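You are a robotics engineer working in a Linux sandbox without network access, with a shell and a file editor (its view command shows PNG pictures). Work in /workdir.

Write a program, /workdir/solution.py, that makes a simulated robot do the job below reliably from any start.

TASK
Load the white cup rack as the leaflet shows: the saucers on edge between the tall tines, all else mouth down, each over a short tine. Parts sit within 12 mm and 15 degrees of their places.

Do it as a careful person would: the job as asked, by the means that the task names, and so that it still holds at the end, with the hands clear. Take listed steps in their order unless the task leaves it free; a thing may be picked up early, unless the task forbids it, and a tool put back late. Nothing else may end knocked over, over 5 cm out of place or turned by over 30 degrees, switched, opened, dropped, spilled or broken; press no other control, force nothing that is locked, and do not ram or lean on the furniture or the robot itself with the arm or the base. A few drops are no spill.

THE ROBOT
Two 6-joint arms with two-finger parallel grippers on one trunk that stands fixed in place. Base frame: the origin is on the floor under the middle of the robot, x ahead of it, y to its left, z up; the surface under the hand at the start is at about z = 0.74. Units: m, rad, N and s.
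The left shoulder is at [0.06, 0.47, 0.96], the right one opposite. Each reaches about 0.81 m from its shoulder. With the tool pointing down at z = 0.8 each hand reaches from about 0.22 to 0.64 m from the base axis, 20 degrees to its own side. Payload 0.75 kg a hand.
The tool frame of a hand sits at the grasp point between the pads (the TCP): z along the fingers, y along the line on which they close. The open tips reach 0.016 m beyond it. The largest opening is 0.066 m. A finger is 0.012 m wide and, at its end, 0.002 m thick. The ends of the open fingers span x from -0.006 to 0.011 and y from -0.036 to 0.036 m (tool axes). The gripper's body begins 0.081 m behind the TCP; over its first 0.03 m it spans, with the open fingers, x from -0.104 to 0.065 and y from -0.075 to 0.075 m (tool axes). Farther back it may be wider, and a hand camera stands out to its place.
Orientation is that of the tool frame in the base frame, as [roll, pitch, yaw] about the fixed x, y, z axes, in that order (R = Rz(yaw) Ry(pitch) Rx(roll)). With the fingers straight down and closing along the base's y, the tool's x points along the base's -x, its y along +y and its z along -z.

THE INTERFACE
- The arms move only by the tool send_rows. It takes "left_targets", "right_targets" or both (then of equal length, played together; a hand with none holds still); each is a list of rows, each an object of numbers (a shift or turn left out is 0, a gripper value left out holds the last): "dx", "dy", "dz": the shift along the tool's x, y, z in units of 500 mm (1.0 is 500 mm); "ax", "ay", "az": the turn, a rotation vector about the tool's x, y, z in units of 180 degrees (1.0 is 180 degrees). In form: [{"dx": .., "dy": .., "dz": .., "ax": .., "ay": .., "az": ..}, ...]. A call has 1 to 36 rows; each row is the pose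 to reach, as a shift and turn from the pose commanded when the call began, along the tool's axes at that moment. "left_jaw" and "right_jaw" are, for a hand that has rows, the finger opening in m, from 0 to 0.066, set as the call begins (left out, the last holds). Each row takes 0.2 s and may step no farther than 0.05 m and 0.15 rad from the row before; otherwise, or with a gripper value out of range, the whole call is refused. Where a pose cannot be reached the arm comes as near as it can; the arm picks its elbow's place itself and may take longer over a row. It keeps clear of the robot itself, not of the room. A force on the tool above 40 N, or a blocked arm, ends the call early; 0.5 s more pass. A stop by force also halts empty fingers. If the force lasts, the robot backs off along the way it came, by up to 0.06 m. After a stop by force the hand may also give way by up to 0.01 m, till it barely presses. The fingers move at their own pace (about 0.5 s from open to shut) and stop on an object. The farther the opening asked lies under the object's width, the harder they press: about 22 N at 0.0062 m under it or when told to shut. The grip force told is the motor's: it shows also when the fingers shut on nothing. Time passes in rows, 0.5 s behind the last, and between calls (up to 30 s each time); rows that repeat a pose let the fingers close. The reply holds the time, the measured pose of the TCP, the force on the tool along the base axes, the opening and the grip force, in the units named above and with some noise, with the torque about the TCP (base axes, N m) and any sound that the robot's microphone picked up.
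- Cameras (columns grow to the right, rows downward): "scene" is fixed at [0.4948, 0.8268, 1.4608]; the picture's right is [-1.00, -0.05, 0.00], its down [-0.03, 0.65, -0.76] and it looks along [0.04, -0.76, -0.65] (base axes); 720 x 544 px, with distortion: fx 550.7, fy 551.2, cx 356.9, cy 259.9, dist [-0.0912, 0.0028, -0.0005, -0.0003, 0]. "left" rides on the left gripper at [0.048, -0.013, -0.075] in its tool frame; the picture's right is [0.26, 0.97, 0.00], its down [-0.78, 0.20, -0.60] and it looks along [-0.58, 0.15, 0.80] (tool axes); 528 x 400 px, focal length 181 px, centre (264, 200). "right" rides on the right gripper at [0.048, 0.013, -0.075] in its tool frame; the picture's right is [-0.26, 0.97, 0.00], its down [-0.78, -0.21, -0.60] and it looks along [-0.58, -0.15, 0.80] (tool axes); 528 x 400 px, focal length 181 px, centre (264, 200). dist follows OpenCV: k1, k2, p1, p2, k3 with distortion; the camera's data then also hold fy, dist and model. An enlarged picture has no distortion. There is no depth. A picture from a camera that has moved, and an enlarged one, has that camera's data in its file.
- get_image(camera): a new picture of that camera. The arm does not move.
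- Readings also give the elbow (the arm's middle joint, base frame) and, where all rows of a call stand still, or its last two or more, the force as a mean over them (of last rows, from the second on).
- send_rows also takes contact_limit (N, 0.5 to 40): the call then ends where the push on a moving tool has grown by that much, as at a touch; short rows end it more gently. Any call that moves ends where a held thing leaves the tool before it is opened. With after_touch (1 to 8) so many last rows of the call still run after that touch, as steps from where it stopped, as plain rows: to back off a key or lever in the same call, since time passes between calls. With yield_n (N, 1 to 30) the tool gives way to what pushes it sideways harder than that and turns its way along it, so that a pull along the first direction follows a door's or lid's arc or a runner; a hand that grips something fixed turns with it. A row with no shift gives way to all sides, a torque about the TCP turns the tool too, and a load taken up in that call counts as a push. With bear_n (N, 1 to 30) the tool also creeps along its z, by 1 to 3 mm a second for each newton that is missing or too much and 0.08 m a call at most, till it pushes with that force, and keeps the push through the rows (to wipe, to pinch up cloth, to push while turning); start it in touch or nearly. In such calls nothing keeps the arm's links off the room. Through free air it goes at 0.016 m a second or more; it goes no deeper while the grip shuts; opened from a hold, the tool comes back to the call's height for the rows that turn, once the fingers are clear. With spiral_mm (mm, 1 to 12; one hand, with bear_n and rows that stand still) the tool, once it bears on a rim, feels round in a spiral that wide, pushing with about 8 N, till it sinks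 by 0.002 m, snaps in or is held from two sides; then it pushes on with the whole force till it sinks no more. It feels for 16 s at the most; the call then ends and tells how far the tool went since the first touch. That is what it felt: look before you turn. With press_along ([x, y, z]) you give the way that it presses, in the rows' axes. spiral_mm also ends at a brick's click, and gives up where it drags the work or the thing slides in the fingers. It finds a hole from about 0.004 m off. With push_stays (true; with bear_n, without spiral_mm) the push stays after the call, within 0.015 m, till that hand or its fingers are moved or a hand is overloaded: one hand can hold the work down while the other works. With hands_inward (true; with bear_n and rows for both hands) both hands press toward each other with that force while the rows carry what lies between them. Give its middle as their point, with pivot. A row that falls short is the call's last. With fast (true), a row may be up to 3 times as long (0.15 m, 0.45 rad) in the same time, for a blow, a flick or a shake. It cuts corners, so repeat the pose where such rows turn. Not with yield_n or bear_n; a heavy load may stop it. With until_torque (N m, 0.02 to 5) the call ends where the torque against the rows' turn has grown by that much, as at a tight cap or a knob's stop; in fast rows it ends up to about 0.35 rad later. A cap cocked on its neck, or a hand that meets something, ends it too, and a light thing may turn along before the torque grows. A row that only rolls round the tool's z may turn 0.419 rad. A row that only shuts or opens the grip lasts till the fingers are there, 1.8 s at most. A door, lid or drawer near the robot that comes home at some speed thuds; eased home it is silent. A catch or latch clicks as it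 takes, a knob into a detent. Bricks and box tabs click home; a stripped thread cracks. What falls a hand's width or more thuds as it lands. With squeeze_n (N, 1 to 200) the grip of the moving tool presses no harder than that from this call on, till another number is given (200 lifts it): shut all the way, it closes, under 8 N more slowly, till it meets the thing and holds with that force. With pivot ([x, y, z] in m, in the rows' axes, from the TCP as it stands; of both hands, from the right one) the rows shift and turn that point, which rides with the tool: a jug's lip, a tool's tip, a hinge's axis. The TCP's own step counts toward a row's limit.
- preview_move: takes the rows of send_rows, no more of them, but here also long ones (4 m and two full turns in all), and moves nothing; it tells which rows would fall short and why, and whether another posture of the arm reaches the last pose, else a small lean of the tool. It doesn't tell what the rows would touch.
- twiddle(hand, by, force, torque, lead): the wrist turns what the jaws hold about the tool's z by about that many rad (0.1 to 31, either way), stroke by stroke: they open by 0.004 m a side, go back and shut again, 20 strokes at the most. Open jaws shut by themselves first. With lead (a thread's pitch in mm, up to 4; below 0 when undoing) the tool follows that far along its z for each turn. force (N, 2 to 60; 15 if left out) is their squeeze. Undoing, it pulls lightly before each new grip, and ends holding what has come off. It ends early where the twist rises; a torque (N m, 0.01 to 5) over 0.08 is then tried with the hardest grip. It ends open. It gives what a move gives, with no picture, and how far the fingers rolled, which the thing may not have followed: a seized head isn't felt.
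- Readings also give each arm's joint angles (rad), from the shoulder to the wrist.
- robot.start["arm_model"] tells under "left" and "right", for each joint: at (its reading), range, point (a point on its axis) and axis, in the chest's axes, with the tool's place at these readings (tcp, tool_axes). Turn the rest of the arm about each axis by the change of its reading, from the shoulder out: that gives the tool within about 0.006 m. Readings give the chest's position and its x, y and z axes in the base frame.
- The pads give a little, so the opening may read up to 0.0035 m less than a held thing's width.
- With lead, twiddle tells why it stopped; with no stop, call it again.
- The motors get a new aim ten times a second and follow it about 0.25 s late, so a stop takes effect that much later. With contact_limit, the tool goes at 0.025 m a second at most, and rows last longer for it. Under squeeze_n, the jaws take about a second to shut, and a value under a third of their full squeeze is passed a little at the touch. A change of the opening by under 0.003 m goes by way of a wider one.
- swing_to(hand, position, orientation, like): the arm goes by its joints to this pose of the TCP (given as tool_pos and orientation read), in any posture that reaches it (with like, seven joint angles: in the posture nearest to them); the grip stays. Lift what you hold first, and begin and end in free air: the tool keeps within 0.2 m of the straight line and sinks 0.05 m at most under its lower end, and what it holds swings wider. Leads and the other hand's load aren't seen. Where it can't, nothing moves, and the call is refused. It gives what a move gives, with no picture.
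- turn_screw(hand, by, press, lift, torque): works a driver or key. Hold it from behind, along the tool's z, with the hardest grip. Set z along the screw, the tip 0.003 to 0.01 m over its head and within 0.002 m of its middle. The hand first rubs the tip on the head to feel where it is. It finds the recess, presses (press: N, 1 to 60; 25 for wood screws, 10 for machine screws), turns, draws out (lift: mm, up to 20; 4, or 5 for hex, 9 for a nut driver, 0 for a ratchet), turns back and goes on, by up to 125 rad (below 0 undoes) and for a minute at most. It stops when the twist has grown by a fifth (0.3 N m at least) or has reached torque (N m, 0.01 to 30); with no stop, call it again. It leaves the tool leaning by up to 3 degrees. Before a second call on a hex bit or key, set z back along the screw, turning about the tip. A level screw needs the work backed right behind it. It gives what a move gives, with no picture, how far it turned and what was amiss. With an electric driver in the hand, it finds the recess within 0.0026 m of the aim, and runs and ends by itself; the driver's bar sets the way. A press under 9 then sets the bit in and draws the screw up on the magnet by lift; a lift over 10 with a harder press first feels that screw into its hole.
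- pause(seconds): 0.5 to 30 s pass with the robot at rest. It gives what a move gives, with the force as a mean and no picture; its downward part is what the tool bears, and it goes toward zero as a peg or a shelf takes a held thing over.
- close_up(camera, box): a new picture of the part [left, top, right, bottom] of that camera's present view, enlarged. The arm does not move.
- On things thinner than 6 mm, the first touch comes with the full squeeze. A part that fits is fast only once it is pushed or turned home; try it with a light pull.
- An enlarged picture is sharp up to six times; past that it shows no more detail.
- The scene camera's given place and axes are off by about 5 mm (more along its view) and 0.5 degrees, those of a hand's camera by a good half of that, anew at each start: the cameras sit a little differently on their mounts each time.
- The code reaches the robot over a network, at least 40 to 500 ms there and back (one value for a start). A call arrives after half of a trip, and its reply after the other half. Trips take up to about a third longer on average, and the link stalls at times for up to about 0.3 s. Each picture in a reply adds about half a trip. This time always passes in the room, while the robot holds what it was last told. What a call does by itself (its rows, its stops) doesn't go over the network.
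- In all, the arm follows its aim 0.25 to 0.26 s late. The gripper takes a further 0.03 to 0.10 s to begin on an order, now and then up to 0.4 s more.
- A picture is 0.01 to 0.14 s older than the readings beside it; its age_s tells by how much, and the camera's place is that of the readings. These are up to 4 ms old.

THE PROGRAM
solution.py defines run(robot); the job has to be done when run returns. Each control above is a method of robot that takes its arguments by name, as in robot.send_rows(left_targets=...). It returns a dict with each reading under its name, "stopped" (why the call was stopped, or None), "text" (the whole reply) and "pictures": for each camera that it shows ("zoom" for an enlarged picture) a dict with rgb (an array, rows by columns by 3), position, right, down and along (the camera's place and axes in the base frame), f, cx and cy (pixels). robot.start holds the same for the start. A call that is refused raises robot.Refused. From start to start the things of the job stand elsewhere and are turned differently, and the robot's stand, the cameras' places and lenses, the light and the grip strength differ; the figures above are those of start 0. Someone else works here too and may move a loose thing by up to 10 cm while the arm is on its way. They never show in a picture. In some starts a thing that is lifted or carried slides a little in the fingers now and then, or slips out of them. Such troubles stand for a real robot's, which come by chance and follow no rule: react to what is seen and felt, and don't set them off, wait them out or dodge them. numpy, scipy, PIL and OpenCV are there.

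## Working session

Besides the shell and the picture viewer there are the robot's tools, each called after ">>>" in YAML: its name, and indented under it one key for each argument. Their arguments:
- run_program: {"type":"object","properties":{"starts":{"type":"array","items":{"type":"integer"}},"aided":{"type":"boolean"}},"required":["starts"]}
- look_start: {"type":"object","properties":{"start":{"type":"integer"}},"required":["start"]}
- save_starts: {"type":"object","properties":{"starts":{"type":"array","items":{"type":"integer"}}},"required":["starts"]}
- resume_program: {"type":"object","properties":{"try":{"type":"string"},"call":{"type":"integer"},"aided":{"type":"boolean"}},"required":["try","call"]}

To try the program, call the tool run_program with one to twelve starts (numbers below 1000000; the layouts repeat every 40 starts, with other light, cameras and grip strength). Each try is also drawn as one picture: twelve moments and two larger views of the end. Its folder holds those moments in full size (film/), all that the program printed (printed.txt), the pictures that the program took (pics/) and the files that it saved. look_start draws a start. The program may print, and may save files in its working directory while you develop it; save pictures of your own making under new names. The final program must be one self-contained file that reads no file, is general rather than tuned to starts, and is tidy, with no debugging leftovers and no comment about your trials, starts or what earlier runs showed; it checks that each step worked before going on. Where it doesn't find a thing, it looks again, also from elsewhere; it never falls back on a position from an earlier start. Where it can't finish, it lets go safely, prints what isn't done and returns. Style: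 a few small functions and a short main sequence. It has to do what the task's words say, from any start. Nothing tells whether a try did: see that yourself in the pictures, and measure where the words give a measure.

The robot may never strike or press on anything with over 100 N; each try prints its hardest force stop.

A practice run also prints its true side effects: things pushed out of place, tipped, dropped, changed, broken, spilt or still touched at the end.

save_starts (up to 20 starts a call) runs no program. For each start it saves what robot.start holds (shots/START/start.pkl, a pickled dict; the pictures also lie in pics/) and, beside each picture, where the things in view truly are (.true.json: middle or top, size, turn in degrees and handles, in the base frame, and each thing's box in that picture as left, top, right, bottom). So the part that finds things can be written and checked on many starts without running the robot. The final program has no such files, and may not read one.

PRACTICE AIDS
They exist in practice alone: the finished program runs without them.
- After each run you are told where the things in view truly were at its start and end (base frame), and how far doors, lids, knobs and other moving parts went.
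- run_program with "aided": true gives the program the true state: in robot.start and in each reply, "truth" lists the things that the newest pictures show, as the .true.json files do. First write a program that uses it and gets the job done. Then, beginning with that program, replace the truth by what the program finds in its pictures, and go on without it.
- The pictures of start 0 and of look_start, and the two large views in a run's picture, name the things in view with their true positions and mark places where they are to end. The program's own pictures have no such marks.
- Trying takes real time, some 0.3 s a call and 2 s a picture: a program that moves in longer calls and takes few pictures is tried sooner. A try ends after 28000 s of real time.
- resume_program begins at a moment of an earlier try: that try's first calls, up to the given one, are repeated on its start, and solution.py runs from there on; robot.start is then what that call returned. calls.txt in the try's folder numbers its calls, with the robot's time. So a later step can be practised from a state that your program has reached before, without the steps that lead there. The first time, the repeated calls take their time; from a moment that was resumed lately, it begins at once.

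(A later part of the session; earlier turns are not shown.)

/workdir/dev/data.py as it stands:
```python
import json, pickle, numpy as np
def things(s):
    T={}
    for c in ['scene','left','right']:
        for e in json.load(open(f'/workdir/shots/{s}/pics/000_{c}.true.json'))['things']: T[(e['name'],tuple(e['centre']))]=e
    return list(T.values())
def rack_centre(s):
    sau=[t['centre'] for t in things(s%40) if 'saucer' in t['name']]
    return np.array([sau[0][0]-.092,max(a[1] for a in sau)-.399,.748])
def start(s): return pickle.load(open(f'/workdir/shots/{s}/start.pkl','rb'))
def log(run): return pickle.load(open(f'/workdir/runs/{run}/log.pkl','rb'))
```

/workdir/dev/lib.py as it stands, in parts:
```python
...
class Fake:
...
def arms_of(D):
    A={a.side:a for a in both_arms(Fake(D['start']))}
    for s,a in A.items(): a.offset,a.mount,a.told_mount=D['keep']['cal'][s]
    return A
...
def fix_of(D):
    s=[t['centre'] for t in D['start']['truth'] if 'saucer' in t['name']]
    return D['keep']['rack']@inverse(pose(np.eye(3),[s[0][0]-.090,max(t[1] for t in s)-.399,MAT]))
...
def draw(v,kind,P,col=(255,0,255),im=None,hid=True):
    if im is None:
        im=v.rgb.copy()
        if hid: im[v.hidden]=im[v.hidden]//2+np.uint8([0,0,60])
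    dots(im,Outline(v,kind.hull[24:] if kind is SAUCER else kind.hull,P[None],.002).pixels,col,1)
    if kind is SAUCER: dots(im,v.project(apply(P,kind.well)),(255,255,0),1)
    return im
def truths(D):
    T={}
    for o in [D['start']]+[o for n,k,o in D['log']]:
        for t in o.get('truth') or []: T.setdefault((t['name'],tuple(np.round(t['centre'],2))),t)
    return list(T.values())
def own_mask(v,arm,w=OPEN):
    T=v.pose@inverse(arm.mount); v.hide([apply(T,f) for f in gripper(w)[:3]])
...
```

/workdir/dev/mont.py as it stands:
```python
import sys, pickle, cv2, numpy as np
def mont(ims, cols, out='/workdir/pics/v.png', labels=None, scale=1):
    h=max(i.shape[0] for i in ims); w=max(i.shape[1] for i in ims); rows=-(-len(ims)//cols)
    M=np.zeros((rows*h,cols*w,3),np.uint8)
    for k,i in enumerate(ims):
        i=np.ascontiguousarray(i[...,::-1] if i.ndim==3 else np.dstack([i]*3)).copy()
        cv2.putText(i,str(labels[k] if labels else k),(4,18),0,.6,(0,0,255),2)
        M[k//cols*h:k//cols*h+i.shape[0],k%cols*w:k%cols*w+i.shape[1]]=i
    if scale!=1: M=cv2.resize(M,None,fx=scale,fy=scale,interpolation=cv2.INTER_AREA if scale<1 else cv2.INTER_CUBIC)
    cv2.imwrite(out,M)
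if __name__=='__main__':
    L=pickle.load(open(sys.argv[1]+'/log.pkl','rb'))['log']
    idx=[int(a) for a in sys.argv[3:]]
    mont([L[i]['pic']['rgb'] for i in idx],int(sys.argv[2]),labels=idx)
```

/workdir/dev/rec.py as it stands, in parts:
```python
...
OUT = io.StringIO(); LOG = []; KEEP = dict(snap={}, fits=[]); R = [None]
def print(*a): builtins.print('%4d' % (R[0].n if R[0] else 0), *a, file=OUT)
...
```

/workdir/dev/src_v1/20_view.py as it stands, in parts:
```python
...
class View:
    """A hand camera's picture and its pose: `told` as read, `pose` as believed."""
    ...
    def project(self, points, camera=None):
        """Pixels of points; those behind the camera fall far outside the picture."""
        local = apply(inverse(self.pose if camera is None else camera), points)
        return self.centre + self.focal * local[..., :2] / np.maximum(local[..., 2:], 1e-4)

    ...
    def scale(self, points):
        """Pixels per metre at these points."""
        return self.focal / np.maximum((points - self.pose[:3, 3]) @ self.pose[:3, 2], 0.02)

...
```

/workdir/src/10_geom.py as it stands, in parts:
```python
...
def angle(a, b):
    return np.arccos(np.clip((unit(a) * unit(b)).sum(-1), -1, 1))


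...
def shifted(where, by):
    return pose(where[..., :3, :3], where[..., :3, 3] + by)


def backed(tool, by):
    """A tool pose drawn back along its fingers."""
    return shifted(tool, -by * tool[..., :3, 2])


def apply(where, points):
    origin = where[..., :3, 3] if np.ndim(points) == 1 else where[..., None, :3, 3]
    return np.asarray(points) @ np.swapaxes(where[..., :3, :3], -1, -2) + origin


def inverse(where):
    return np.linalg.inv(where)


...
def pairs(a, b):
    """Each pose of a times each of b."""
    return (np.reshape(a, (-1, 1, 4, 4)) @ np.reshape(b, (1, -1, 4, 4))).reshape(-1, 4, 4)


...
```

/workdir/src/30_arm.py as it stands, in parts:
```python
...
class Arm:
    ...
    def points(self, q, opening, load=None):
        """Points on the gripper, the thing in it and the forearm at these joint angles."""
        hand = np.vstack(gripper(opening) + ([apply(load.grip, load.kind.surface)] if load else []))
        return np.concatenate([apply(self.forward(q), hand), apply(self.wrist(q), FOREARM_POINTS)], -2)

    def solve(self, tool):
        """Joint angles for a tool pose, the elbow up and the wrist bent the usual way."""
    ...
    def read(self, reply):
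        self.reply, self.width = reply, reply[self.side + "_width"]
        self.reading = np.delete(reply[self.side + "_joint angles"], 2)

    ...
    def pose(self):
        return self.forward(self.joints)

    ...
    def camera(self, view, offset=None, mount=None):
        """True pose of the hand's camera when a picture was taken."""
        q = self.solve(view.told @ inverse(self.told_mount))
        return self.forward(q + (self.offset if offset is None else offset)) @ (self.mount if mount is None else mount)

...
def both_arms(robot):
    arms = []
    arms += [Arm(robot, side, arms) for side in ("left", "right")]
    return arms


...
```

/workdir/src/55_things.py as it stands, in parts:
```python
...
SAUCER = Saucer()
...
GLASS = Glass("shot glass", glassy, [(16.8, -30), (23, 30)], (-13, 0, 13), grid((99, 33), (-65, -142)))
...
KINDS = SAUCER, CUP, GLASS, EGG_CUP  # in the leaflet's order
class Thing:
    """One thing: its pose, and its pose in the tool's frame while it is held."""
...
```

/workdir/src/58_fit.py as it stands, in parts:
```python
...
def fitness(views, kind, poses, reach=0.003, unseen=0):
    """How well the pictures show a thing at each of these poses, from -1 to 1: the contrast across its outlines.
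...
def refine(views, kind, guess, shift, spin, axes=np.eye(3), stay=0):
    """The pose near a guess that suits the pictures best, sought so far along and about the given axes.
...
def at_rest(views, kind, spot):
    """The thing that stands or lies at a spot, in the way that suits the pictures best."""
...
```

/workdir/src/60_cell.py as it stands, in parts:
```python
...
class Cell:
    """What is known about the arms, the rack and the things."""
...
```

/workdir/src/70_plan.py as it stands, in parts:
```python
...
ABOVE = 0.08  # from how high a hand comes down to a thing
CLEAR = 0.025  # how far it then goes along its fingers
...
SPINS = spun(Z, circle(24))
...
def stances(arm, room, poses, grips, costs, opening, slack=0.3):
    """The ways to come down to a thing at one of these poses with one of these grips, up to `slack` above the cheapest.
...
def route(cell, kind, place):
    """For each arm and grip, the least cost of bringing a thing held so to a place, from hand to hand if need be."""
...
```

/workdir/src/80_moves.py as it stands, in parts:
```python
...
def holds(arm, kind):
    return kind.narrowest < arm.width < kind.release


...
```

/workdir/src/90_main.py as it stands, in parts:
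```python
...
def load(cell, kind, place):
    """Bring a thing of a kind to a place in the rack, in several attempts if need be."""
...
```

View /workdir/pics/v.png

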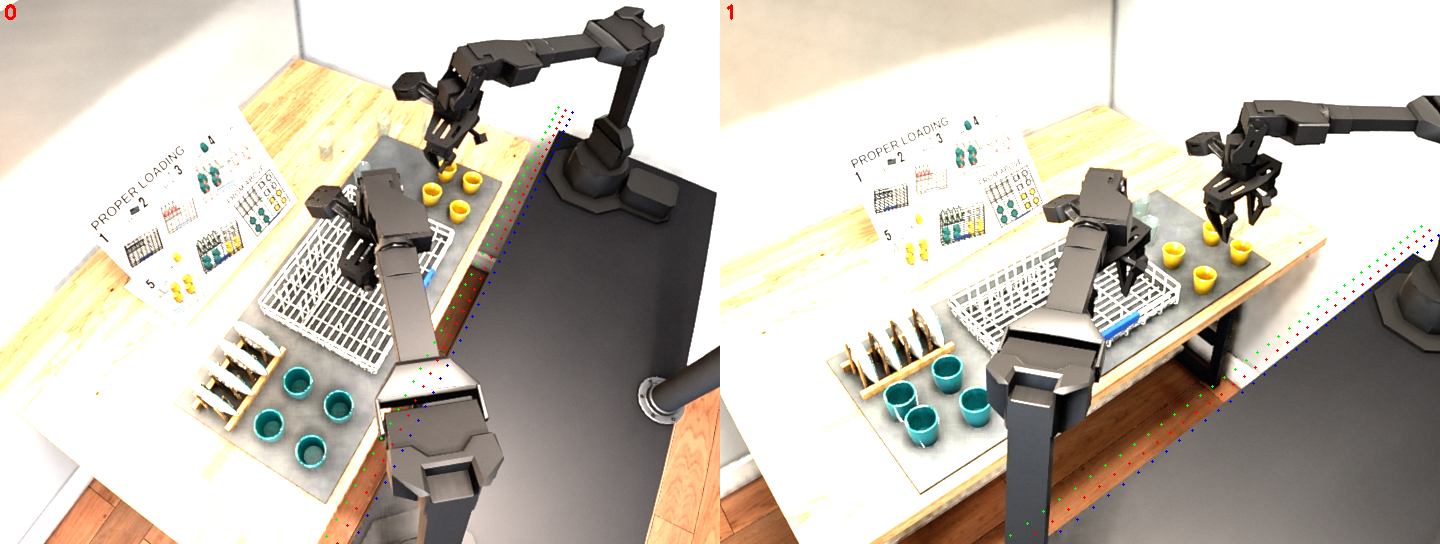

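```bash
cd /workdir && export OMP_NUM_THREADS=1 OPENBLAS_NUM_THREADS=1; awk '$1>=120 && $1<=140' runs/020_start3/out.txt | cut -c1-170| sed 's/  */ /g'; echo; awk '$1>=722 && $1<=790' runs/020_start7/out.txt | cut -c1-170| sed 's/  */ /g' | uniq | head -50; echo;  awk '$1>=325 && $1<=345' runs/020_start33/out.txt | cut -c1-170| sed 's/  */ /g'; cat dev/kin.py
```

```text
 121 refined [ 0.2 -0.1 -0.1 0. -0. 0.1] fit 0.48 true-est [ 1. -0.9 0.4] tilt true 89 est 90 yaw -90
 123 before closing left true-est [-1. -0.8 -0.4](tool) tilt true 89 est 90 yaw -90
 124 closed left w 4.4 r39 z1.4 slant 0 lean -12 tool tilt 16 true-est [-1. -2.4 -0.6](tool) tilt true 89 est 90 yaw -91
 125 handover
 129 check left w 4.4 moved [ 0.9 -2.3 1.3 1.1 -6.6 -0.2] r39 z0.4 slant 0 lean -13 fit 0.67 true-est [-0.1 0.3 0.4](tool) tilt true 94 est 94 yaw 41
 129 the right arm has no free way
 132 handover
 136 check left w 4.4 moved [ 0.3 -1.8 0.9 1.1 -22.6 -5.4] r39 z-0.2 slant 2 lean -14 fit 0.62 true-est [1.3 0.1 0.1](tool) tilt true 100 est 101 yaw -42
 139 before closing right true-est [-1.5 -1.6 3.9](tool) tilt true 100 est 101 yaw -42
 140 closed right w 4.4 r41 z1.8 slant 18 lean -12 tool tilt 56 true-est [-1.5 -3. 3.9](tool) tilt true 100 est 102 yaw -42

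 725 check right w 43.8 moved [ 3. 0.3 -1. 3. -0.6 -1.8] phi 3 h 8 off 2.6 fit 0.57 true-est [0.4 0.1 1.8](tool) tilt true 42 est 43 yaw -125
 729 before closing left true-est [-2.5 -0.8 -0.3](tool) tilt true 42 est 43 yaw -125
 730 closed left w 41.7 phi 90 h 1 off 0.9 tool tilt 62 true-est [-2.5 1.3 -0.6](tool) tilt true 42 est 43 yaw -124
 733 handover
 738 check left w 41.7 moved [-3.1 -1.1 -1.9 -1.5 -2.1 2. ] phi 92 h 3 off 1.8 fit 0.51 true-est [-1.1 -0.2 0. ](tool) tilt true 108 est 110 yaw -118
 738 the right arm has no free way
 741 handover
 745 check left w 41.7 moved [ 0.8 -0.1 2.3 0.4 2.1 0.2] phi 90 h 4 off 0.6 fit 0.57 true-est [ 0.2 -0.3 -0.6](tool) tilt true 109 est 110 yaw -132
 745 the right arm has no free way
 748 handover
 752 check left w 41.7 moved [-0.3 0. 0.9 -3.3 0.6 -0.7] phi 90 h 3 off 0.3 fit 0.54 true-est [ 0.1 0.5 -1.4](tool) tilt true 110 est 110 yaw -131
 752 the right arm has no free way
 755 handover
 759 check left w 41.6 moved [-1.1 0.3 -2.8 0.1 -0.5 0.7] phi 90 h 4 off 1.0 fit 0.54 true-est [-0.5 -0.5 -1. ](tool) tilt true 109 est 110 yaw -132
 759 the right arm has no free way
 762 handover
 766 check left w 41.6 moved [ 0.3 0.3 1.1 -2.1 0. -0.6] phi 90 h 3 off 0.8 fit 0.52 true-est [-1. -0. -1.5](tool) tilt true 110 est 110 yaw -131
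 766 the right arm has no free way
 769 handover
 773 check left w 41.6 moved [ 0.3 -0.3 0.9 0. -0.1 0.3] phi 90 h 3 off 0.4 fit 0.55 true-est [-0.4 -0.5 -1.2](tool) tilt true 109 est 110 yaw -131
 773 the right arm has no free way
 776 handover
 780 check left w 41.6 moved [ 0.2 0.1 -2. -2.5 0.2 -0.4] phi 90 h 3 off 0.8 fit 0.52 true-est [-0.3 0.6 -1.2](tool) tilt true 109 est 110 yaw -131
 780 the right arm has no free way
 786 letting go true-est [-0.7 -0. 0.5] tilt true 85 est 85 yaw -101
 787 MOVED egg cup [-42. 390. 21.] tilt 83 tools at [9, 801]
 789 ==== inspect t 2077

 325 check left w 51.9 moved [-1. 0.5 -1.3 0.9 0. -1. ] phi 1 h 1 off 1.3 fit 0.41 true-est [-1.3 -0.6 0. ](tool) tilt true 48 est 46 yaw -93
 329 before closing right true-est [-0. 1.1 -0.9](tool) tilt true 48 est 46 yaw -93
 330 closed right w 49.8 phi 90 h -11 off 1.1 tool tilt 46 true-est [-0.7 -0.4 -0.2](tool) tilt true 48 est 46 yaw -93
 333 handover
 337 check right w 49.0 moved [ 4.3 0.4 -0.6 5.3 -2.2 -8.9] phi 92 h -15 off 3.0 fit 0.43 true-est [-1.2 -0.2 -0.4](tool) tilt true 136 est 136 yaw -66
 337 the left arm has no free way
 340 handover
 344 check right w 49.0 moved [-1.7 -0. -0.7 -3. -1.6 -2.6] phi 94 h -16 off 4.1 fit 0.47 true-est [-1.3 -0.4 0.5](tool) tilt true 136 est 137 yaw -67
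 344 the left arm has no free way
"""kinematic dry run of the planner: python3 kin.py starts..."""
import sys,time,traceback
exec(open('/workdir/dev/lib.py').read())
N=dict(rows=0,calls=0)
def send(self,poses,jaw=None):
    N['rows']+=len(poses); N['calls']+=1
    self.reading=self.aim.copy()
    if jaw is not None: self.width=jaw if jaw>0 else (.0045 if CUR[0] is SAUCER else 2*CUR[0].radius-.005)
Arm.send=send; Arm.lead=lambda self,q:q.copy(); Arm.settle=lambda *a,**k:True; Arm.confirm_aim=lambda s:None; in_hand=lambda v,k,T,g:T@g; Beaker.well_held=Saucer.well_held=lambda *a:True
Cell.look=lambda *a:type('V',(),dict(pose=a[1].pose@a[1].mount))
refine=lambda views,kind,g,*a,**k:g
fitness=lambda *a,**k:np.array([1.])
detect=lambda *a:[]
LEAF={0:(.25,-.0435,-12),2:(.273,0,14),5:(.266,-.025,3),9:(.269,.095,-2),13:(.279,.131,-20),24:(.277,.016,6),26:(.256,0,1),27:(.273,-.01,10),31:(.2615,.068,13),32:(.258,-.062,0),38:(.227,.071,5)}
CUR=[None]; TXT=[]
def phi(kind,g):
    z=g[:3,2]; return '%d/%d'%(np.degrees(angle(z,-Z)),1000*apply(g,PAD)[2]) if kind is not SAUCER else '%d'%np.degrees(angle(z*[1,1,0],-apply(g,PAD)*[1,1,0]))
def wrap(name,f):
    g=globals()[name]
    def h(*a,**k):
        r=g(*a,**k); f(r,*a); return r
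    globals()[name]=h
def on_close(r,arm,thing): TXT.append('%s%s@%d'%(arm.side[0],phi(thing.kind,inverse(thing.grip)),np.degrees(angle(arm.pose[:3,2],-Z))))
wrap('close_on',on_close)
LAST=[None]
def on_st(r,arm,room,where,grips,costs,opening,*a):
    if r: LAST[0]=(r[0][0],1000*room(arm.points(arm.solve(r[0][1]),opening)),np.degrees(angle(r[0][1][:3,2],-Z)))
wrap('stances',on_st)
wrap('pick',lambda r,*a:TXT.append('(c%.1f f%d)'%LAST[0][:2]))
wrap('meeting',lambda r,*a:r is None and TXT.append('NOMEET%s'%a[-1]))
wrap('put',lambda r,*a:TXT.append('put(c%.1f f%d t%d)'%LAST[0]))
def dry(s,kinds=KINDS):
    global calibrate,find_leaflet
    rack=moved(data.rack_centre(s)+[.002,0,0]); st=data.start(s); rng=np.random.default_rng(s)
    calibrate=lambda arms:(rack,[]); l=LEAF.get(s,(.3,.05,0)); find_leaflet=lambda *a:rack@pose(turn(np.radians(l[2])*Z),[l[0],l[1],-.008])
    arms=both_arms(Fake(st))
    for a in arms: a.swing(a.solve(resting(a)))
    cell=Cell(arms)
    for t in data.things(s):
        if t['name']=='cup rack': continue
        k=KINDS_BY[t['name']]; c=np.array(t['centre'])
        R=turn(np.pi/2*X) if k is SAUCER else np.eye(3) if t['tilt']<30 else turn((rng.normal()*.1+(0 if c[0]-rack[0,3]>.2 else -1.57))*Z)@turn(1.47*Y)
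        cell.things.append(Thing(k,pose(R,c),.6))
    t0=time.process_time()
    for kind in KINDS:
        CUR[0]=kind
        for place in cell.rack@kind.places:
            if not cell.loose(kind): continue
            TXT.clear(); t=time.process_time()
            if kind not in kinds:
                th=cell.loose(kind)[0]; th.pose=place; th.loaded=True; continue
            load(cell,kind,place); ok=cell.filled(place); print(s,kind.name[-5:],'ok' if ok else 'FAIL','%.0fs'%(time.process_time()-t),*TXT)
        for a in arms: cell.rest(a)
    inspect(cell); clear_hands(cell)
    print(s,'cpu %.0f'%(time.process_time()-t0),N); N.update(rows=0,calls=0)
if __name__=='__main__':
    for s in sys.argv[1:]: dry(int(s))
```

```bash
cd /workdir && export OMP_NUM_THREADS=1 OPENBLAS_NUM_THREADS=1; cat >> dev/lib.py <<'E'
def state(run,n):
    """the cell as it was at call n of a recorded run"""
    D=data.log(run); k=max(i for i in D['keep']['snap'] if i<=n); S=D['keep']['snap'][k]
    cell=Cell.__new__(Cell); cell.arms=both_arms(Fake(D['start'])); cell.failures=[]; cell.unrest=0
    def thing(d): t=Thing.__new__(Thing); vars(t).update(d,kind=KINDS[d['kind']]); return t
    o=next(D['log'][i][2] for i in range(n-1,0,-1) if 'left_width' in D['log'][i][2])
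    for a,d,l in zip(cell.arms,S['arms'],S['loads']):
        vars(a).update(d); a.read(o); a.load=l and thing(l)
        f=[f for f in D['keep']['fits'] if k<f[0]<=n and f[1]=='check']
        if a.load and f: a.load.pose=f[-1][4][-1]; a.load.grip=inverse(a.pose)@a.load.pose
    vars(cell).update(S['cell']); cell.things=[thing(d) for d in S['things']]
    return D,cell
E
cat > dev/t73.py <<'E'
exec(open('/workdir/dev/lib.py').read())
D,cell=state('020_start24',109)
print([(t.loaded,(1000*apply(inverse(cell.rack),t.middle)).round()) for t in cell.things])
room=cell.room(*cell.arms)
for i,place in enumerate(cell.rack@SAUCER.places):
  for arm in cell.arms:
    tools=pairs(pairs(place,SPINS),SAUCER.grips)
    ease=arm.ease(tools, backed(tools, CLEAR), shifted(backed(tools, CLEAR), ABOVE * Z))
    ok=np.flatnonzero(ease>0.02); free=room(arm.points(arm.solve(tools[ok]),SAUCER.release)) if len(ok) else []
    print(i,arm.side,[(int(np.degrees(angle(tools[j,:3,2],-Z))),int(np.degrees(np.arcsin(tools[j,0,2]))),(j%14)//2*15-45,round(ease[j],2),int(1000*f)) for j,f in zip(ok,free) if f>0.002][:14], len(stances(arm,room,place,SAUCER.grips,SAUCER.grip_costs,SAUCER.release,1.5)))
o=route(cell,SAUCER,(cell.rack@SAUCER.places)[1]); print(o.values())
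E
python3 dev/t73.py;  awk '$1>=100 && $1<=200' runs/020_start24/out.txt | cut -c1-200| sed 's/  */ /g' | uniq | head -30
```

```text
[(False, array([ 90., 307.,  63.])), (False, array([-24., 285.,  30.])), (False, array([ 90., 352.,  61.])), (False, array([-25., 379.,  29.])), (np.True_, array([74., 13., 68.]))]
0 left [] 0
0 right [(61, 59, np.int64(30), np.float64(0.08), 2), (61, 59, np.int64(30), np.float64(0.08), 2), (75, 73, np.int64(45), np.float64(0.02), 2), (75, 73, np.int64(45), np.float64(0.03), 2), (61, 58, np.int64(15), np.float64(0.12), 2), (61, 58, np.int64(15), np.float64(0.12), 2), (75, 72, np.int64(30), np.float64(0.06), 2), (75, 72, np.int64(30), np.float64(0.07), 2), (60, 58, np.int64(0), np.float64(0.13), 2), (60, 58, np.int64(0), np.float64(0.13), 2), (60, 57, np.int64(-15), np.float64(0.12), 2), (60, 57, np.int64(-15), np.float64(0.12), 2), (75, 71, np.int64(0), np.float64(0.08), 2), (59, 57, np.int64(-30), np.float64(0.09), 2)] 0
1 left [] 0
1 right [] 0
2 left [(61, 59, np.int64(45), np.float64(0.18), 17), (61, 59, np.int64(45), np.float64(0.18), 17), (61, 59, np.int64(30), np.float64(0.18), 10), (61, 59, np.int64(30), np.float64(0.18), 10), (75, 73, np.int64(45), np.float64(0.16), 10), (75, 73, np.int64(45), np.float64(0.17), 10), (61, 58, np.int64(15), np.float64(0.18), 2), (61, 58, np.int64(15), np.float64(0.18), 2), (75, 72, np.int64(30), np.float64(0.15), 4), (75, 72, np.int64(30), np.float64(0.15), 4), (90, 81, np.int64(45), np.float64(0.06), 4), (60, 58, np.int64(0), np.float64(0.18), 2), (60, 58, np.int64(0), np.float64(0.18), 2), (45, 43, np.int64(-30), np.float64(0.16), 3)] 18
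2 right [] 0
3 left [(46, 45, np.int64(45), np.float64(0.25), 24), (46, 45, np.int64(45), np.float64(0.23), 25), (46, 44, np.int64(30), np.float64(0.26), 18), (46, 44, np.int64(30), np.float64(0.25), 18), (61, 59, np.int64(45), np.float64(0.31), 17), (61, 59, np.int64(45), np.float64(0.31), 17), (46, 44, np.int64(15), np.float64(0.27), 10), (46, 44, np.int64(15), np.float64(0.26), 10), (61, 59, np.int64(30), np.float64(0.31), 10), (61, 59, np.int64(30), np.float64(0.31), 10), (75, 73, np.int64(45), np.float64(0.27), 2), (75, 73, np.int64(45), np.float64(0.27), 10), (61, 58, np.int64(15), np.float64(0.3), 2), (61, 58, np.int64(15), np.float64(0.31), 2)] 26
3 right [] 0
dict_values([array([inf, inf, inf, inf, inf, inf, inf, inf, inf, inf, inf, inf, inf, inf]), array([inf, inf, inf, inf, inf, inf, inf, inf, inf, inf, inf, inf, inf, inf])])
 105 letting go true-est [ 2. -0.9 1.2] tilt true 90 est 90 yaw 179
 109 verified aucer [-0.7 1. -1.2 -0.8 2.1 -1. ] fit 0.34 true-est [0.4 0.5 1.2] tilt true 89 est 89 yaw -180
 109 ==== load saucer [74.3 57.5 69. ] t 274
 114 scan aucer [ 90. 353. 60.] 0.55 t90; aucer [ 90. 306. 60.] 0.56 t89; aucer [ 91. 260. 58.] 0.51 t88;
 114 the saucer cannot be reached
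 121 scan aucer [ 90. 306. 60.] 0.56 t89; aucer [ 91. 260. 58.] 0.51 t88; aucer [ 90. 352. 61.] 0.47 t89;
 125 scan aucer [ 90. 306. 60.] 0.52 t89; aucer [ 90. 352. 61.] 0.48 t89; aucer [ 90. 260. 59.] 0.49 t90;
 125 the saucer cannot be reached
 132 scan aucer [ 90. 306. 60.] 0.32 t89; aucer [ 90. 260. 59.] 0.49 t90; aucer [ 90. 353. 61.] 0.47 t89;
 136 scan aucer [ 90. 260. 59.] 0.57 t89; aucer [ 89. 306. 61.] 0.52 t90; aucer [ 89. 353. 60.] 0.44 t89;
 136 the saucer cannot be reached
 143 scan aucer [ 90. 260. 59.] 0.37 t89; aucer [ 89. 306. 61.] 0.52 t90; aucer [ 90. 353. 61.] 0.48 t89;
 147 scan aucer [ 90. 306. 61.] 0.53 t89; aucer [ 90. 352. 62.] 0.48 t89; aucer [ 90. 260. 60.] 0.51 t89;
 147 the saucer cannot be reached
 154 scan aucer [ 90. 306. 61.] 0.33 t89; aucer [ 90. 260. 60.] 0.51 t89; aucer [ 90. 353. 61.] 0.47 t89;
 158 scan aucer [ 90. 260. 60.] 0.56 t89; aucer [ 90. 306. 61.] 0.52 t90; aucer [ 90. 355. 59.] 0.45 t91;
 158 the saucer cannot be reached
 165 scan aucer [ 90. 260. 60.] 0.36 t89; aucer [ 90. 306. 61.] 0.52 t90; aucer [ 90. 352. 61.] 0.48 t89;
 169 scan aucer [ 90. 306. 60.] 0.52 t89; aucer [ 90. 352. 61.] 0.49 t90; aucer [ 90. 260. 59.] 0.50 t89;
 169 the saucer cannot be reached
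 176 scan aucer [ 90. 306. 60.] 0.32 t89; aucer [ 90. 260. 59.] 0.50 t89; aucer [ 90. 352. 61.] 0.47 t89;
 180 scan aucer [ 90. 260. 59.] 0.54 t89; aucer [ 89. 306. 61.] 0.53 t90; aucer [ 89. 353. 60.] 0.39 t89;
 180 the saucer cannot be reached
 180 ==== load saucer [ 74.3 102.5 69. ] t 468
 184 scan aucer [ 90. 306. 60.] 0.53 t89; aucer [ 90. 352. 61.] 0.48 t90; aucer [ 90. 260. 60.] 0.52 t89;
 188 refined [-0. 0. 0. 0. 0. -0.1] fit 0.47 true-est [ 0.2 0.7 -0.5] tilt true 89 est 89 yaw -90
 191 before closing left true-est [0.1 0.6 0.6](tool) tilt true 89 est 89 yaw -90
 192 closed left w 4.3 r41 z1.9 slant 31 lean -10 tool tilt 30 true-est [ 0. -1.9 0.5](tool) tilt true 89 est 89 yaw -91
 193 put
 197 check left w 4.2 moved [ 2.2 -2.6 3.1 -1.5 -2.2 0.6] r44 z-1.1 slant 30 lean -9 fit 0.68 true-est [-2.3 -0. -2.2](tool) tilt true 89 est 92 yaw -2
```

```bash
cd /workdir && export OMP_NUM_THREADS=1 OPENBLAS_NUM_THREADS=1; cat > dev/t73.py <<'E'
exec(open('/workdir/dev/lib.py').read())
D,cell=state('020_start24',109)
room=cell.room(*cell.arms); print(cell.arms[0].range.T, cell.arms[0].limits.T)
for i,place in enumerate(cell.rack@SAUCER.places[:2]):
  if i==0: cell.things[-1].pose=shifted(cell.things[-1].pose,Z); room=cell.room(*cell.arms)
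  else: cell.things[-1].pose=shifted(cell.things[-1].pose,-Z); room=cell.room(*cell.arms)
  for arm in cell.arms:
    tools=pairs(pairs(place,SPINS),SAUCER.grips)
    q=arm.solve(tools); qa=arm.solve(shifted(tools,.1*Z)); qb=arm.solve(backed(tools,CLEAR))
    ok=np.flatnonzero((q[:,2]>.3)&(np.abs(q[:,5])<2.8)&(tools[:,2,2]<.1)); free=room(arm.points(q[ok],SAUCER.release)) if len(ok) else []
    for j,f in zip(ok,free):
        if f>.005: print(i,arm.side,'tilt',int(np.degrees(angle(tools[j,:3,2],-Z))),'slant',(j%14)//2*15-45,j%2,'free',int(1000*f),q[j].round(2),qa[j].round(2))
E
python3 dev/t73.py
```

```text
[[-3.0543 -1.8151  0.0349 -3.0543 -1.8326 -3.0543]
 [ 3.0543  1.2217  3.1067  3.0543  2.1991  3.0543]] [[-2.9343 -1.6951  0.42   -2.9343  0.25   -2.9343]
 [ 2.9343  1.2217  2.9867  2.9343  1.9     2.9343]]
0 right tilt 61 slant 45 0 free 17 [ 0.84  1.23  0.5  -0.97  0.72 -1.7 ] [ 0.84  1.21  0.2  -0.75  0.93 -2.03]
0 right tilt 61 slant 45 1 free 17 [ 0.83  1.23  0.47 -0.95  0.73  1.41] [ 0.83  1.21  0.2  -0.74  0.93  1.1 ]
0 right tilt 61 slant 30 0 free 10 [ 0.84  1.14  0.69 -1.07  0.64 -1.62] [ 0.84  1.03  0.57 -0.85  0.77 -1.9 ]
0 right tilt 61 slant 30 1 free 10 [ 0.84  1.15  0.67 -1.05  0.64  1.5 ] [ 0.84  1.04  0.54 -0.83  0.78  1.21]
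0 right tilt 75 slant 45 0 free 10 [ 0.87  1.2   0.75 -1.63  0.7  -1.09] [ 0.87  1.02  0.77 -1.44  0.71 -1.34]
0 right tilt 75 slant 45 1 free 10 [ 0.87  1.19  0.75 -1.62  0.7   2.04] [ 0.87  1.01  0.76 -1.42  0.71  1.78]
0 right tilt 74 slant -15 1 free 5 [ 0.88  1.17  0.92 -1.8   0.67  2.07] [ 0.88  0.96  0.97 -1.61  0.65  1.83]
1 left tilt 61 slant 45 0 free 11 [ 0.84  1.28  0.39 -1.04  1.03 -2.  ] [ 0.84  1.21  0.2  -0.93  1.18 -2.25]
1 left tilt 61 slant 30 0 free 10 [ 0.86  1.28  0.41 -1.06  1.07 -1.93] [ 0.86  1.22  0.2  -0.95  1.22 -2.18]
1 left tilt 61 slant 30 1 free 10 [ 0.86  1.31  0.33 -1.04  1.09  1.17] [ 0.86  1.21  0.2  -0.95  1.22  0.95]
1 left tilt 75 slant 45 1 free 10 [ 0.88  1.22  0.69 -1.49  0.98  1.63] [ 0.88  1.05  0.7  -1.38  1.    1.43]
1 left tilt 74 slant -15 1 free 5 [ 0.91  1.28  0.68 -1.48  1.06  1.87] [ 0.91  1.07  0.75 -1.41  1.08  1.72]
1 right tilt 74 slant -15 1 free 5 [ 0.93  1.41  0.41 -1.46  0.7   1.65] [ 0.93  1.17  0.55 -1.35  0.72  1.5 ]
```

```bash
cd /workdir && export OMP_NUM_THREADS=1 OPENBLAS_NUM_THREADS=1; cat dev/t42.py dev/data.py; python3 - <<'E'
import sys; sys.path.insert(0,'/workdir/dev')
import data, numpy as np
for s in range(40):
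    r=data.rack_centre(s)
    out=[]
    for t in data.things(s):
        if 'glass' in t['name']:
            c=np.array(t['centre']); d=np.hypot(c[0]-.06,c[1]+.47)
            if d>.69 or c[1]-r[1]>-.235 or c[1]-r[1]<-.56 or c[0]-r[0]>.27: out.append('%s r%.3f t%d'%((1000*(c-r)).round().astype(int),d,t['tilt']))
    print(s,r[:2].round(2),sum('glass' in t['name'] for t in data.things(s)),*out)
E
```

```text
exec(open('/workdir/dev/kin.py').read().split("if __name__")[0])
def cell_of(s):
    global calibrate,find_leaflet
    rack=moved(data.rack_centre(s)+[.002,0,0]); st=data.start(s)
    calibrate=lambda arms:(rack,[]); l=LEAF.get(s,(.3,.05,0)); find_leaflet=lambda *a:rack@pose(turn(np.radians(l[2])*Z),[l[0],l[1],-.008])
    arms=[Arm(Fake(st),'left'),Arm(Fake(st),'right')]
    for a in arms: a.swing(a.solve(resting(a)))
    return Cell(arms)
if __name__=='__main__':
  for s in range(40):
    rc=data.rack_centre(s)
    for t in data.things(s):
        if t['name']=='shot glass' and np.hypot(t['centre'][0]-.06,t['centre'][1]+.47)>.69:
            cell=cell_of(s); arm=cell.arms[1]; out=[]
            for yaw in (-30,-15,0,15,30) if t['tilt']>30 else [0]:
                th=Thing(GLASS,pose(turn(np.radians(yaw)*Z)@turn(1.47*Y) if t['tilt']>30 else np.eye(3),t['centre']),.7); cell.things=[th]
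                w=pick_stances(cell,th,{arm:GLASS.grip_costs})
                tools=pairs(th.pose@SPINS,GLASS.grips); e=arm.ease(tools)
                out.append('%d:'%yaw+('c%.1f f%d t%d'%(w[0][0],1000*cell.room(arm,th)(arm.points(arm.solve(w[0][1]),OPEN)),np.degrees(angle(w[0][1][:3,2],-Z))) if w else 'none(e%.2f)'%e.max()))
            print(s,np.round(t['centre'],3),'L' if t['tilt']>30 else 'U','r%.3f'%np.hypot(t['centre'][0]-.06,t['centre'][1]+.47),*out)
import json, pickle, numpy as np
def things(s):
    T={}
    for c in ['scene','left','right']:
        for e in json.load(open(f'/workdir/shots/{s}/pics/000_{c}.true.json'))['things']: T[(e['name'],tuple(e['centre']))]=e
    return list(T.values())
def rack_centre(s):
    sau=[t['centre'] for t in things(s%40) if 'saucer' in t['name']]
    return np.array([sau[0][0]-.092,max(a[1] for a in sau)-.399,.748])
def start(s): return pickle.load(open(f'/workdir/shots/{s}/start.pkl','rb'))
def log(run): return pickle.load(open(f'/workdir/runs/{run}/log.pkl','rb'))
0 [0.53 0.05] 4 [ 251 -334   12] r0.743 t85
1 [0.43 0.  ] 4 [ 273 -287   22] r0.667 t0
2 [ 0.53 -0.1 ] 4 [ 253 -427   12] r0.723 t84
3 [ 0.53 -0.05] 4
4 [0.43 0.05] 4
5 [0.53 0.05] 4
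6 [ 0.48 -0.05] 4
7 [ 0.43 -0.05] 4 [ 288 -379   22] r0.657 t0
8 [ 0.43 -0.05] 4
9 [0.43 0.  ] 4 [228 -36  12] r0.737 t85
10 [0.53 0.  ] 4 [ 249 -292   22] r0.739 t0
11 [0.48 0.  ] 4 [ 291 -300   22] r0.729 t0
12 [ 0.48 -0.05] 4 [ 285 -239   22] r0.726 t0
13 [ 0.48 -0.05] 4
14 [ 0.53 -0.1 ] 4
15 [ 0.53 -0.05] 4 [ 248 -257   12] r0.734 t84 [ 227 -440   22] r0.695 t0
16 [0.43 0.  ] 4
17 [ 0.53 -0.05] 4 [ 255 -312   22] r0.731 t0
18 [0.43 0.05] 4
19 [0.48 0.05] 4
20 [0.48 0.05] 4 [ 259 -248   22] r0.730 t0
21 [ 0.43 -0.05] 4 [ 242 -187   12] r0.653 t84
22 [ 0.53 -0.05] 4
23 [ 0.53 -0.05] 4 [ 240 -296   22] r0.719 t0 [  88 -235   30] r0.586 t0 [ 230 -446   22] r0.698 t0
24 [0.58 0.  ] 3
25 [0.48 0.05] 4
26 [0.43 0.05] 3 [ 329 -386   22] r0.710 t0 [228 -59  18] r0.753 t67
27 [0.48 0.05] 4 [ 253 -309   12] r0.703 t84
28 [ 0.53 -0.05] 4 [ 222 -304   22] r0.700 t0
29 [ 0.43 -0.05] 4
30 [0.48 0.  ] 4
31 [ 0.53 -0.05] 4 [ 252 -226   12] r0.746 t84
32 [ 0.43 -0.05] 4 [226 -91  18] r0.679 t67
33 [0.53 0.05] 4 [ 249 -373   12] r0.732 t84 [  68 -232   30] r0.608 t0
34 [ 0.48 -0.1 ] 4
35 [ 0.48 -0.1 ] 4 [ 239 -192   12] r0.681 t84
36 [ 0.43 -0.05] 4 [ 283 -369   22] r0.653 t0
37 [0.48 0.05] 4
38 [0.48 0.  ] 4
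39 [0.48 0.  ] 4
```

```bash
cd /workdir && export OMP_NUM_THREADS=1 OPENBLAS_NUM_THREADS=1; cat > dev/t74.py <<'E'
exec(open('/workdir/dev/lib.py').read())
ims=[];lab=[];OUT={}
for s in (9,26,32,31,21,0):
    run='012_start%d'%s; D=data.log(run); A=arms_of(D); fix=fix_of(D); rack=D['keep']['rack']
    T=[t for t in truths(D) if 'glass' in t['name'] and t['tilt']>30]
    t=max(T,key=lambda t:t['centre'][0]+t['centre'][1]); p=apply(fix,t['centre'])
    V=[]
    for i,(side,tag) in D['keep']['tags'].items():
        pic=D['log'][i][2].get('pictures')
        v=View(list(pic.values())[0]); v.pose=A[side].camera(v); own_mask(v,A[side])
        u=v.project(p)
        if v.holds(u,30) and not v.hidden[int(u[1]),int(u[0])]: V.append(v)
    V=sorted(V,key=lambda v:-v.scale(p))[:3]
    th=at_rest(V,GLASS,np.r_[p[:2],.745]); th.pose=refine(V,GLASS,th.pose,.008,.3)
    print(s,len(V),(1000*apply(inverse(rack),th.middle)).round(),(1000*(p-th.middle)).round(),'axis',th.pose[:3,2].round(2),'fit',fitness(V,GLASS,th.pose),t['tilt'],A['right'].offset)
    OUT[s]=inverse(rack)@th.pose
    for v in V[:2]:
        im=draw(v,GLASS,th.pose); u=v.project(p).astype(int); r=int(v.scale(p)*.13); im=cv2.copyMakeBorder(im,r,r,r,r,0)[u[1]:u[1]+2*r,u[0]:u[0]+2*r]
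        ims.append(cv2.resize(im,(380,380))); lab.append(str(s))
mont(ims,4,labels=lab); pickle.dump(OUT,open('/workdir/dev/far.pkl','wb'))
E
python3 dev/t74.py
```

```text
9 3 [226. -38.  10.] [0. 2. 2.] axis [0.98 0.16 0.09] fit [0.6409] 85 [-0.0073  0.0002  0.005   0.0201 -0.0112 -0.0507]
26 3 [225. -59.  17.] [ 1. -0.  1.] axis [ 0.91 -0.04  0.42] fit [0.606] 67 [ 0.0071  0.0049  0.0055 -0.0744  0.0359 -0.0003]
32 3 [224. -91.  18.] [ 0.  0. -0.] axis [ 0.93 -0.01  0.37] fit [0.5687] 67 [ 0.0005 -0.0018  0.0011  0.0221 -0.0377 -0.0614]
31 3 [ 251. -227.   13.] [-1.  1. -1.] axis [ 0.98 -0.16  0.09] fit [0.6468] 84 [ 0.0119  0.0031 -0.0018 -0.0029 -0.0465  0.0017]Traceback (most recent call last):
  File "/workdir/dev/t74.py", line 4, in <module>
    run='012_start%d'%s; D=data.log(run); A=arms_of(D); fix=fix_of(D); rack=D['keep']['rack']
                                            ~~~~~~~^^^
  File "<string>", line 19, in arms_of
KeyError: 'cal'
```

View /workdir/pics/v.png

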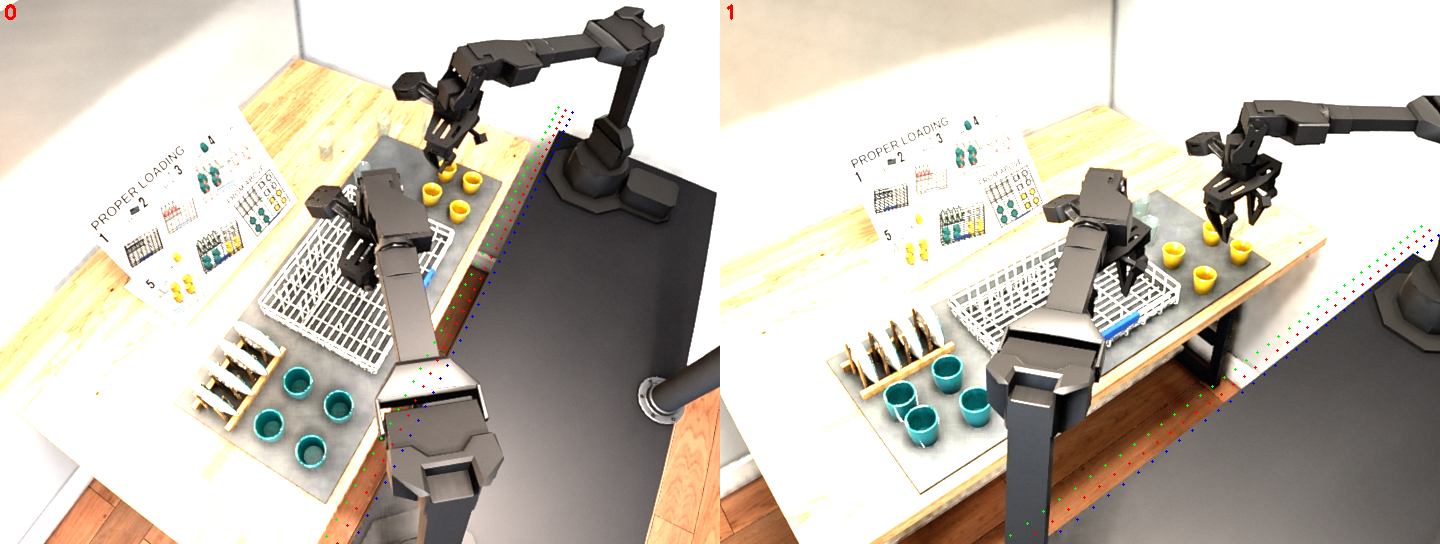

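```bash
cd /workdir && export OMP_NUM_THREADS=1 OPENBLAS_NUM_THREADS=1; sed -i 's/(9,26,32,31,21,0)/(9,26,32,31,0,27)/' dev/t74.py; python3 dev/t74.py
```

```text
9 3 [226. -38.  10.] [0. 2. 2.] axis [0.98 0.16 0.09] fit [0.6409] 85 [-0.0073  0.0002  0.005   0.0201 -0.0112 -0.0507]
26 3 [225. -59.  17.] [ 1. -0.  1.] axis [ 0.91 -0.04  0.42] fit [0.606] 67 [ 0.0071  0.0049  0.0055 -0.0744  0.0359 -0.0003]
32 3 [224. -91.  18.] [ 0.  0. -0.] axis [ 0.93 -0.01  0.37] fit [0.5687] 67 [ 0.0005 -0.0018  0.0011  0.0221 -0.0377 -0.0614]
31 3 [ 251. -227.   13.] [-1.  1. -1.] axis [ 0.98 -0.16  0.09] fit [0.6468] 84 [ 0.0119  0.0031 -0.0018 -0.0029 -0.0465  0.0017]
0 3 [ 250. -334.   10.] [-1.  0.  2.] axis [0.99 0.14 0.07] fit [0.7804] 85 [-0.0034  0.0056 -0.0015 -0.0261  0.0177 -0.0082]
27 3 [ 252. -310.   10.] [-1.  1.  2.] axis [ 0.99 -0.1   0.08] fit [0.7391] 84 [ 0.0468  0.0011  0.0045 -0.0951 -0.0306  0.0064]
```

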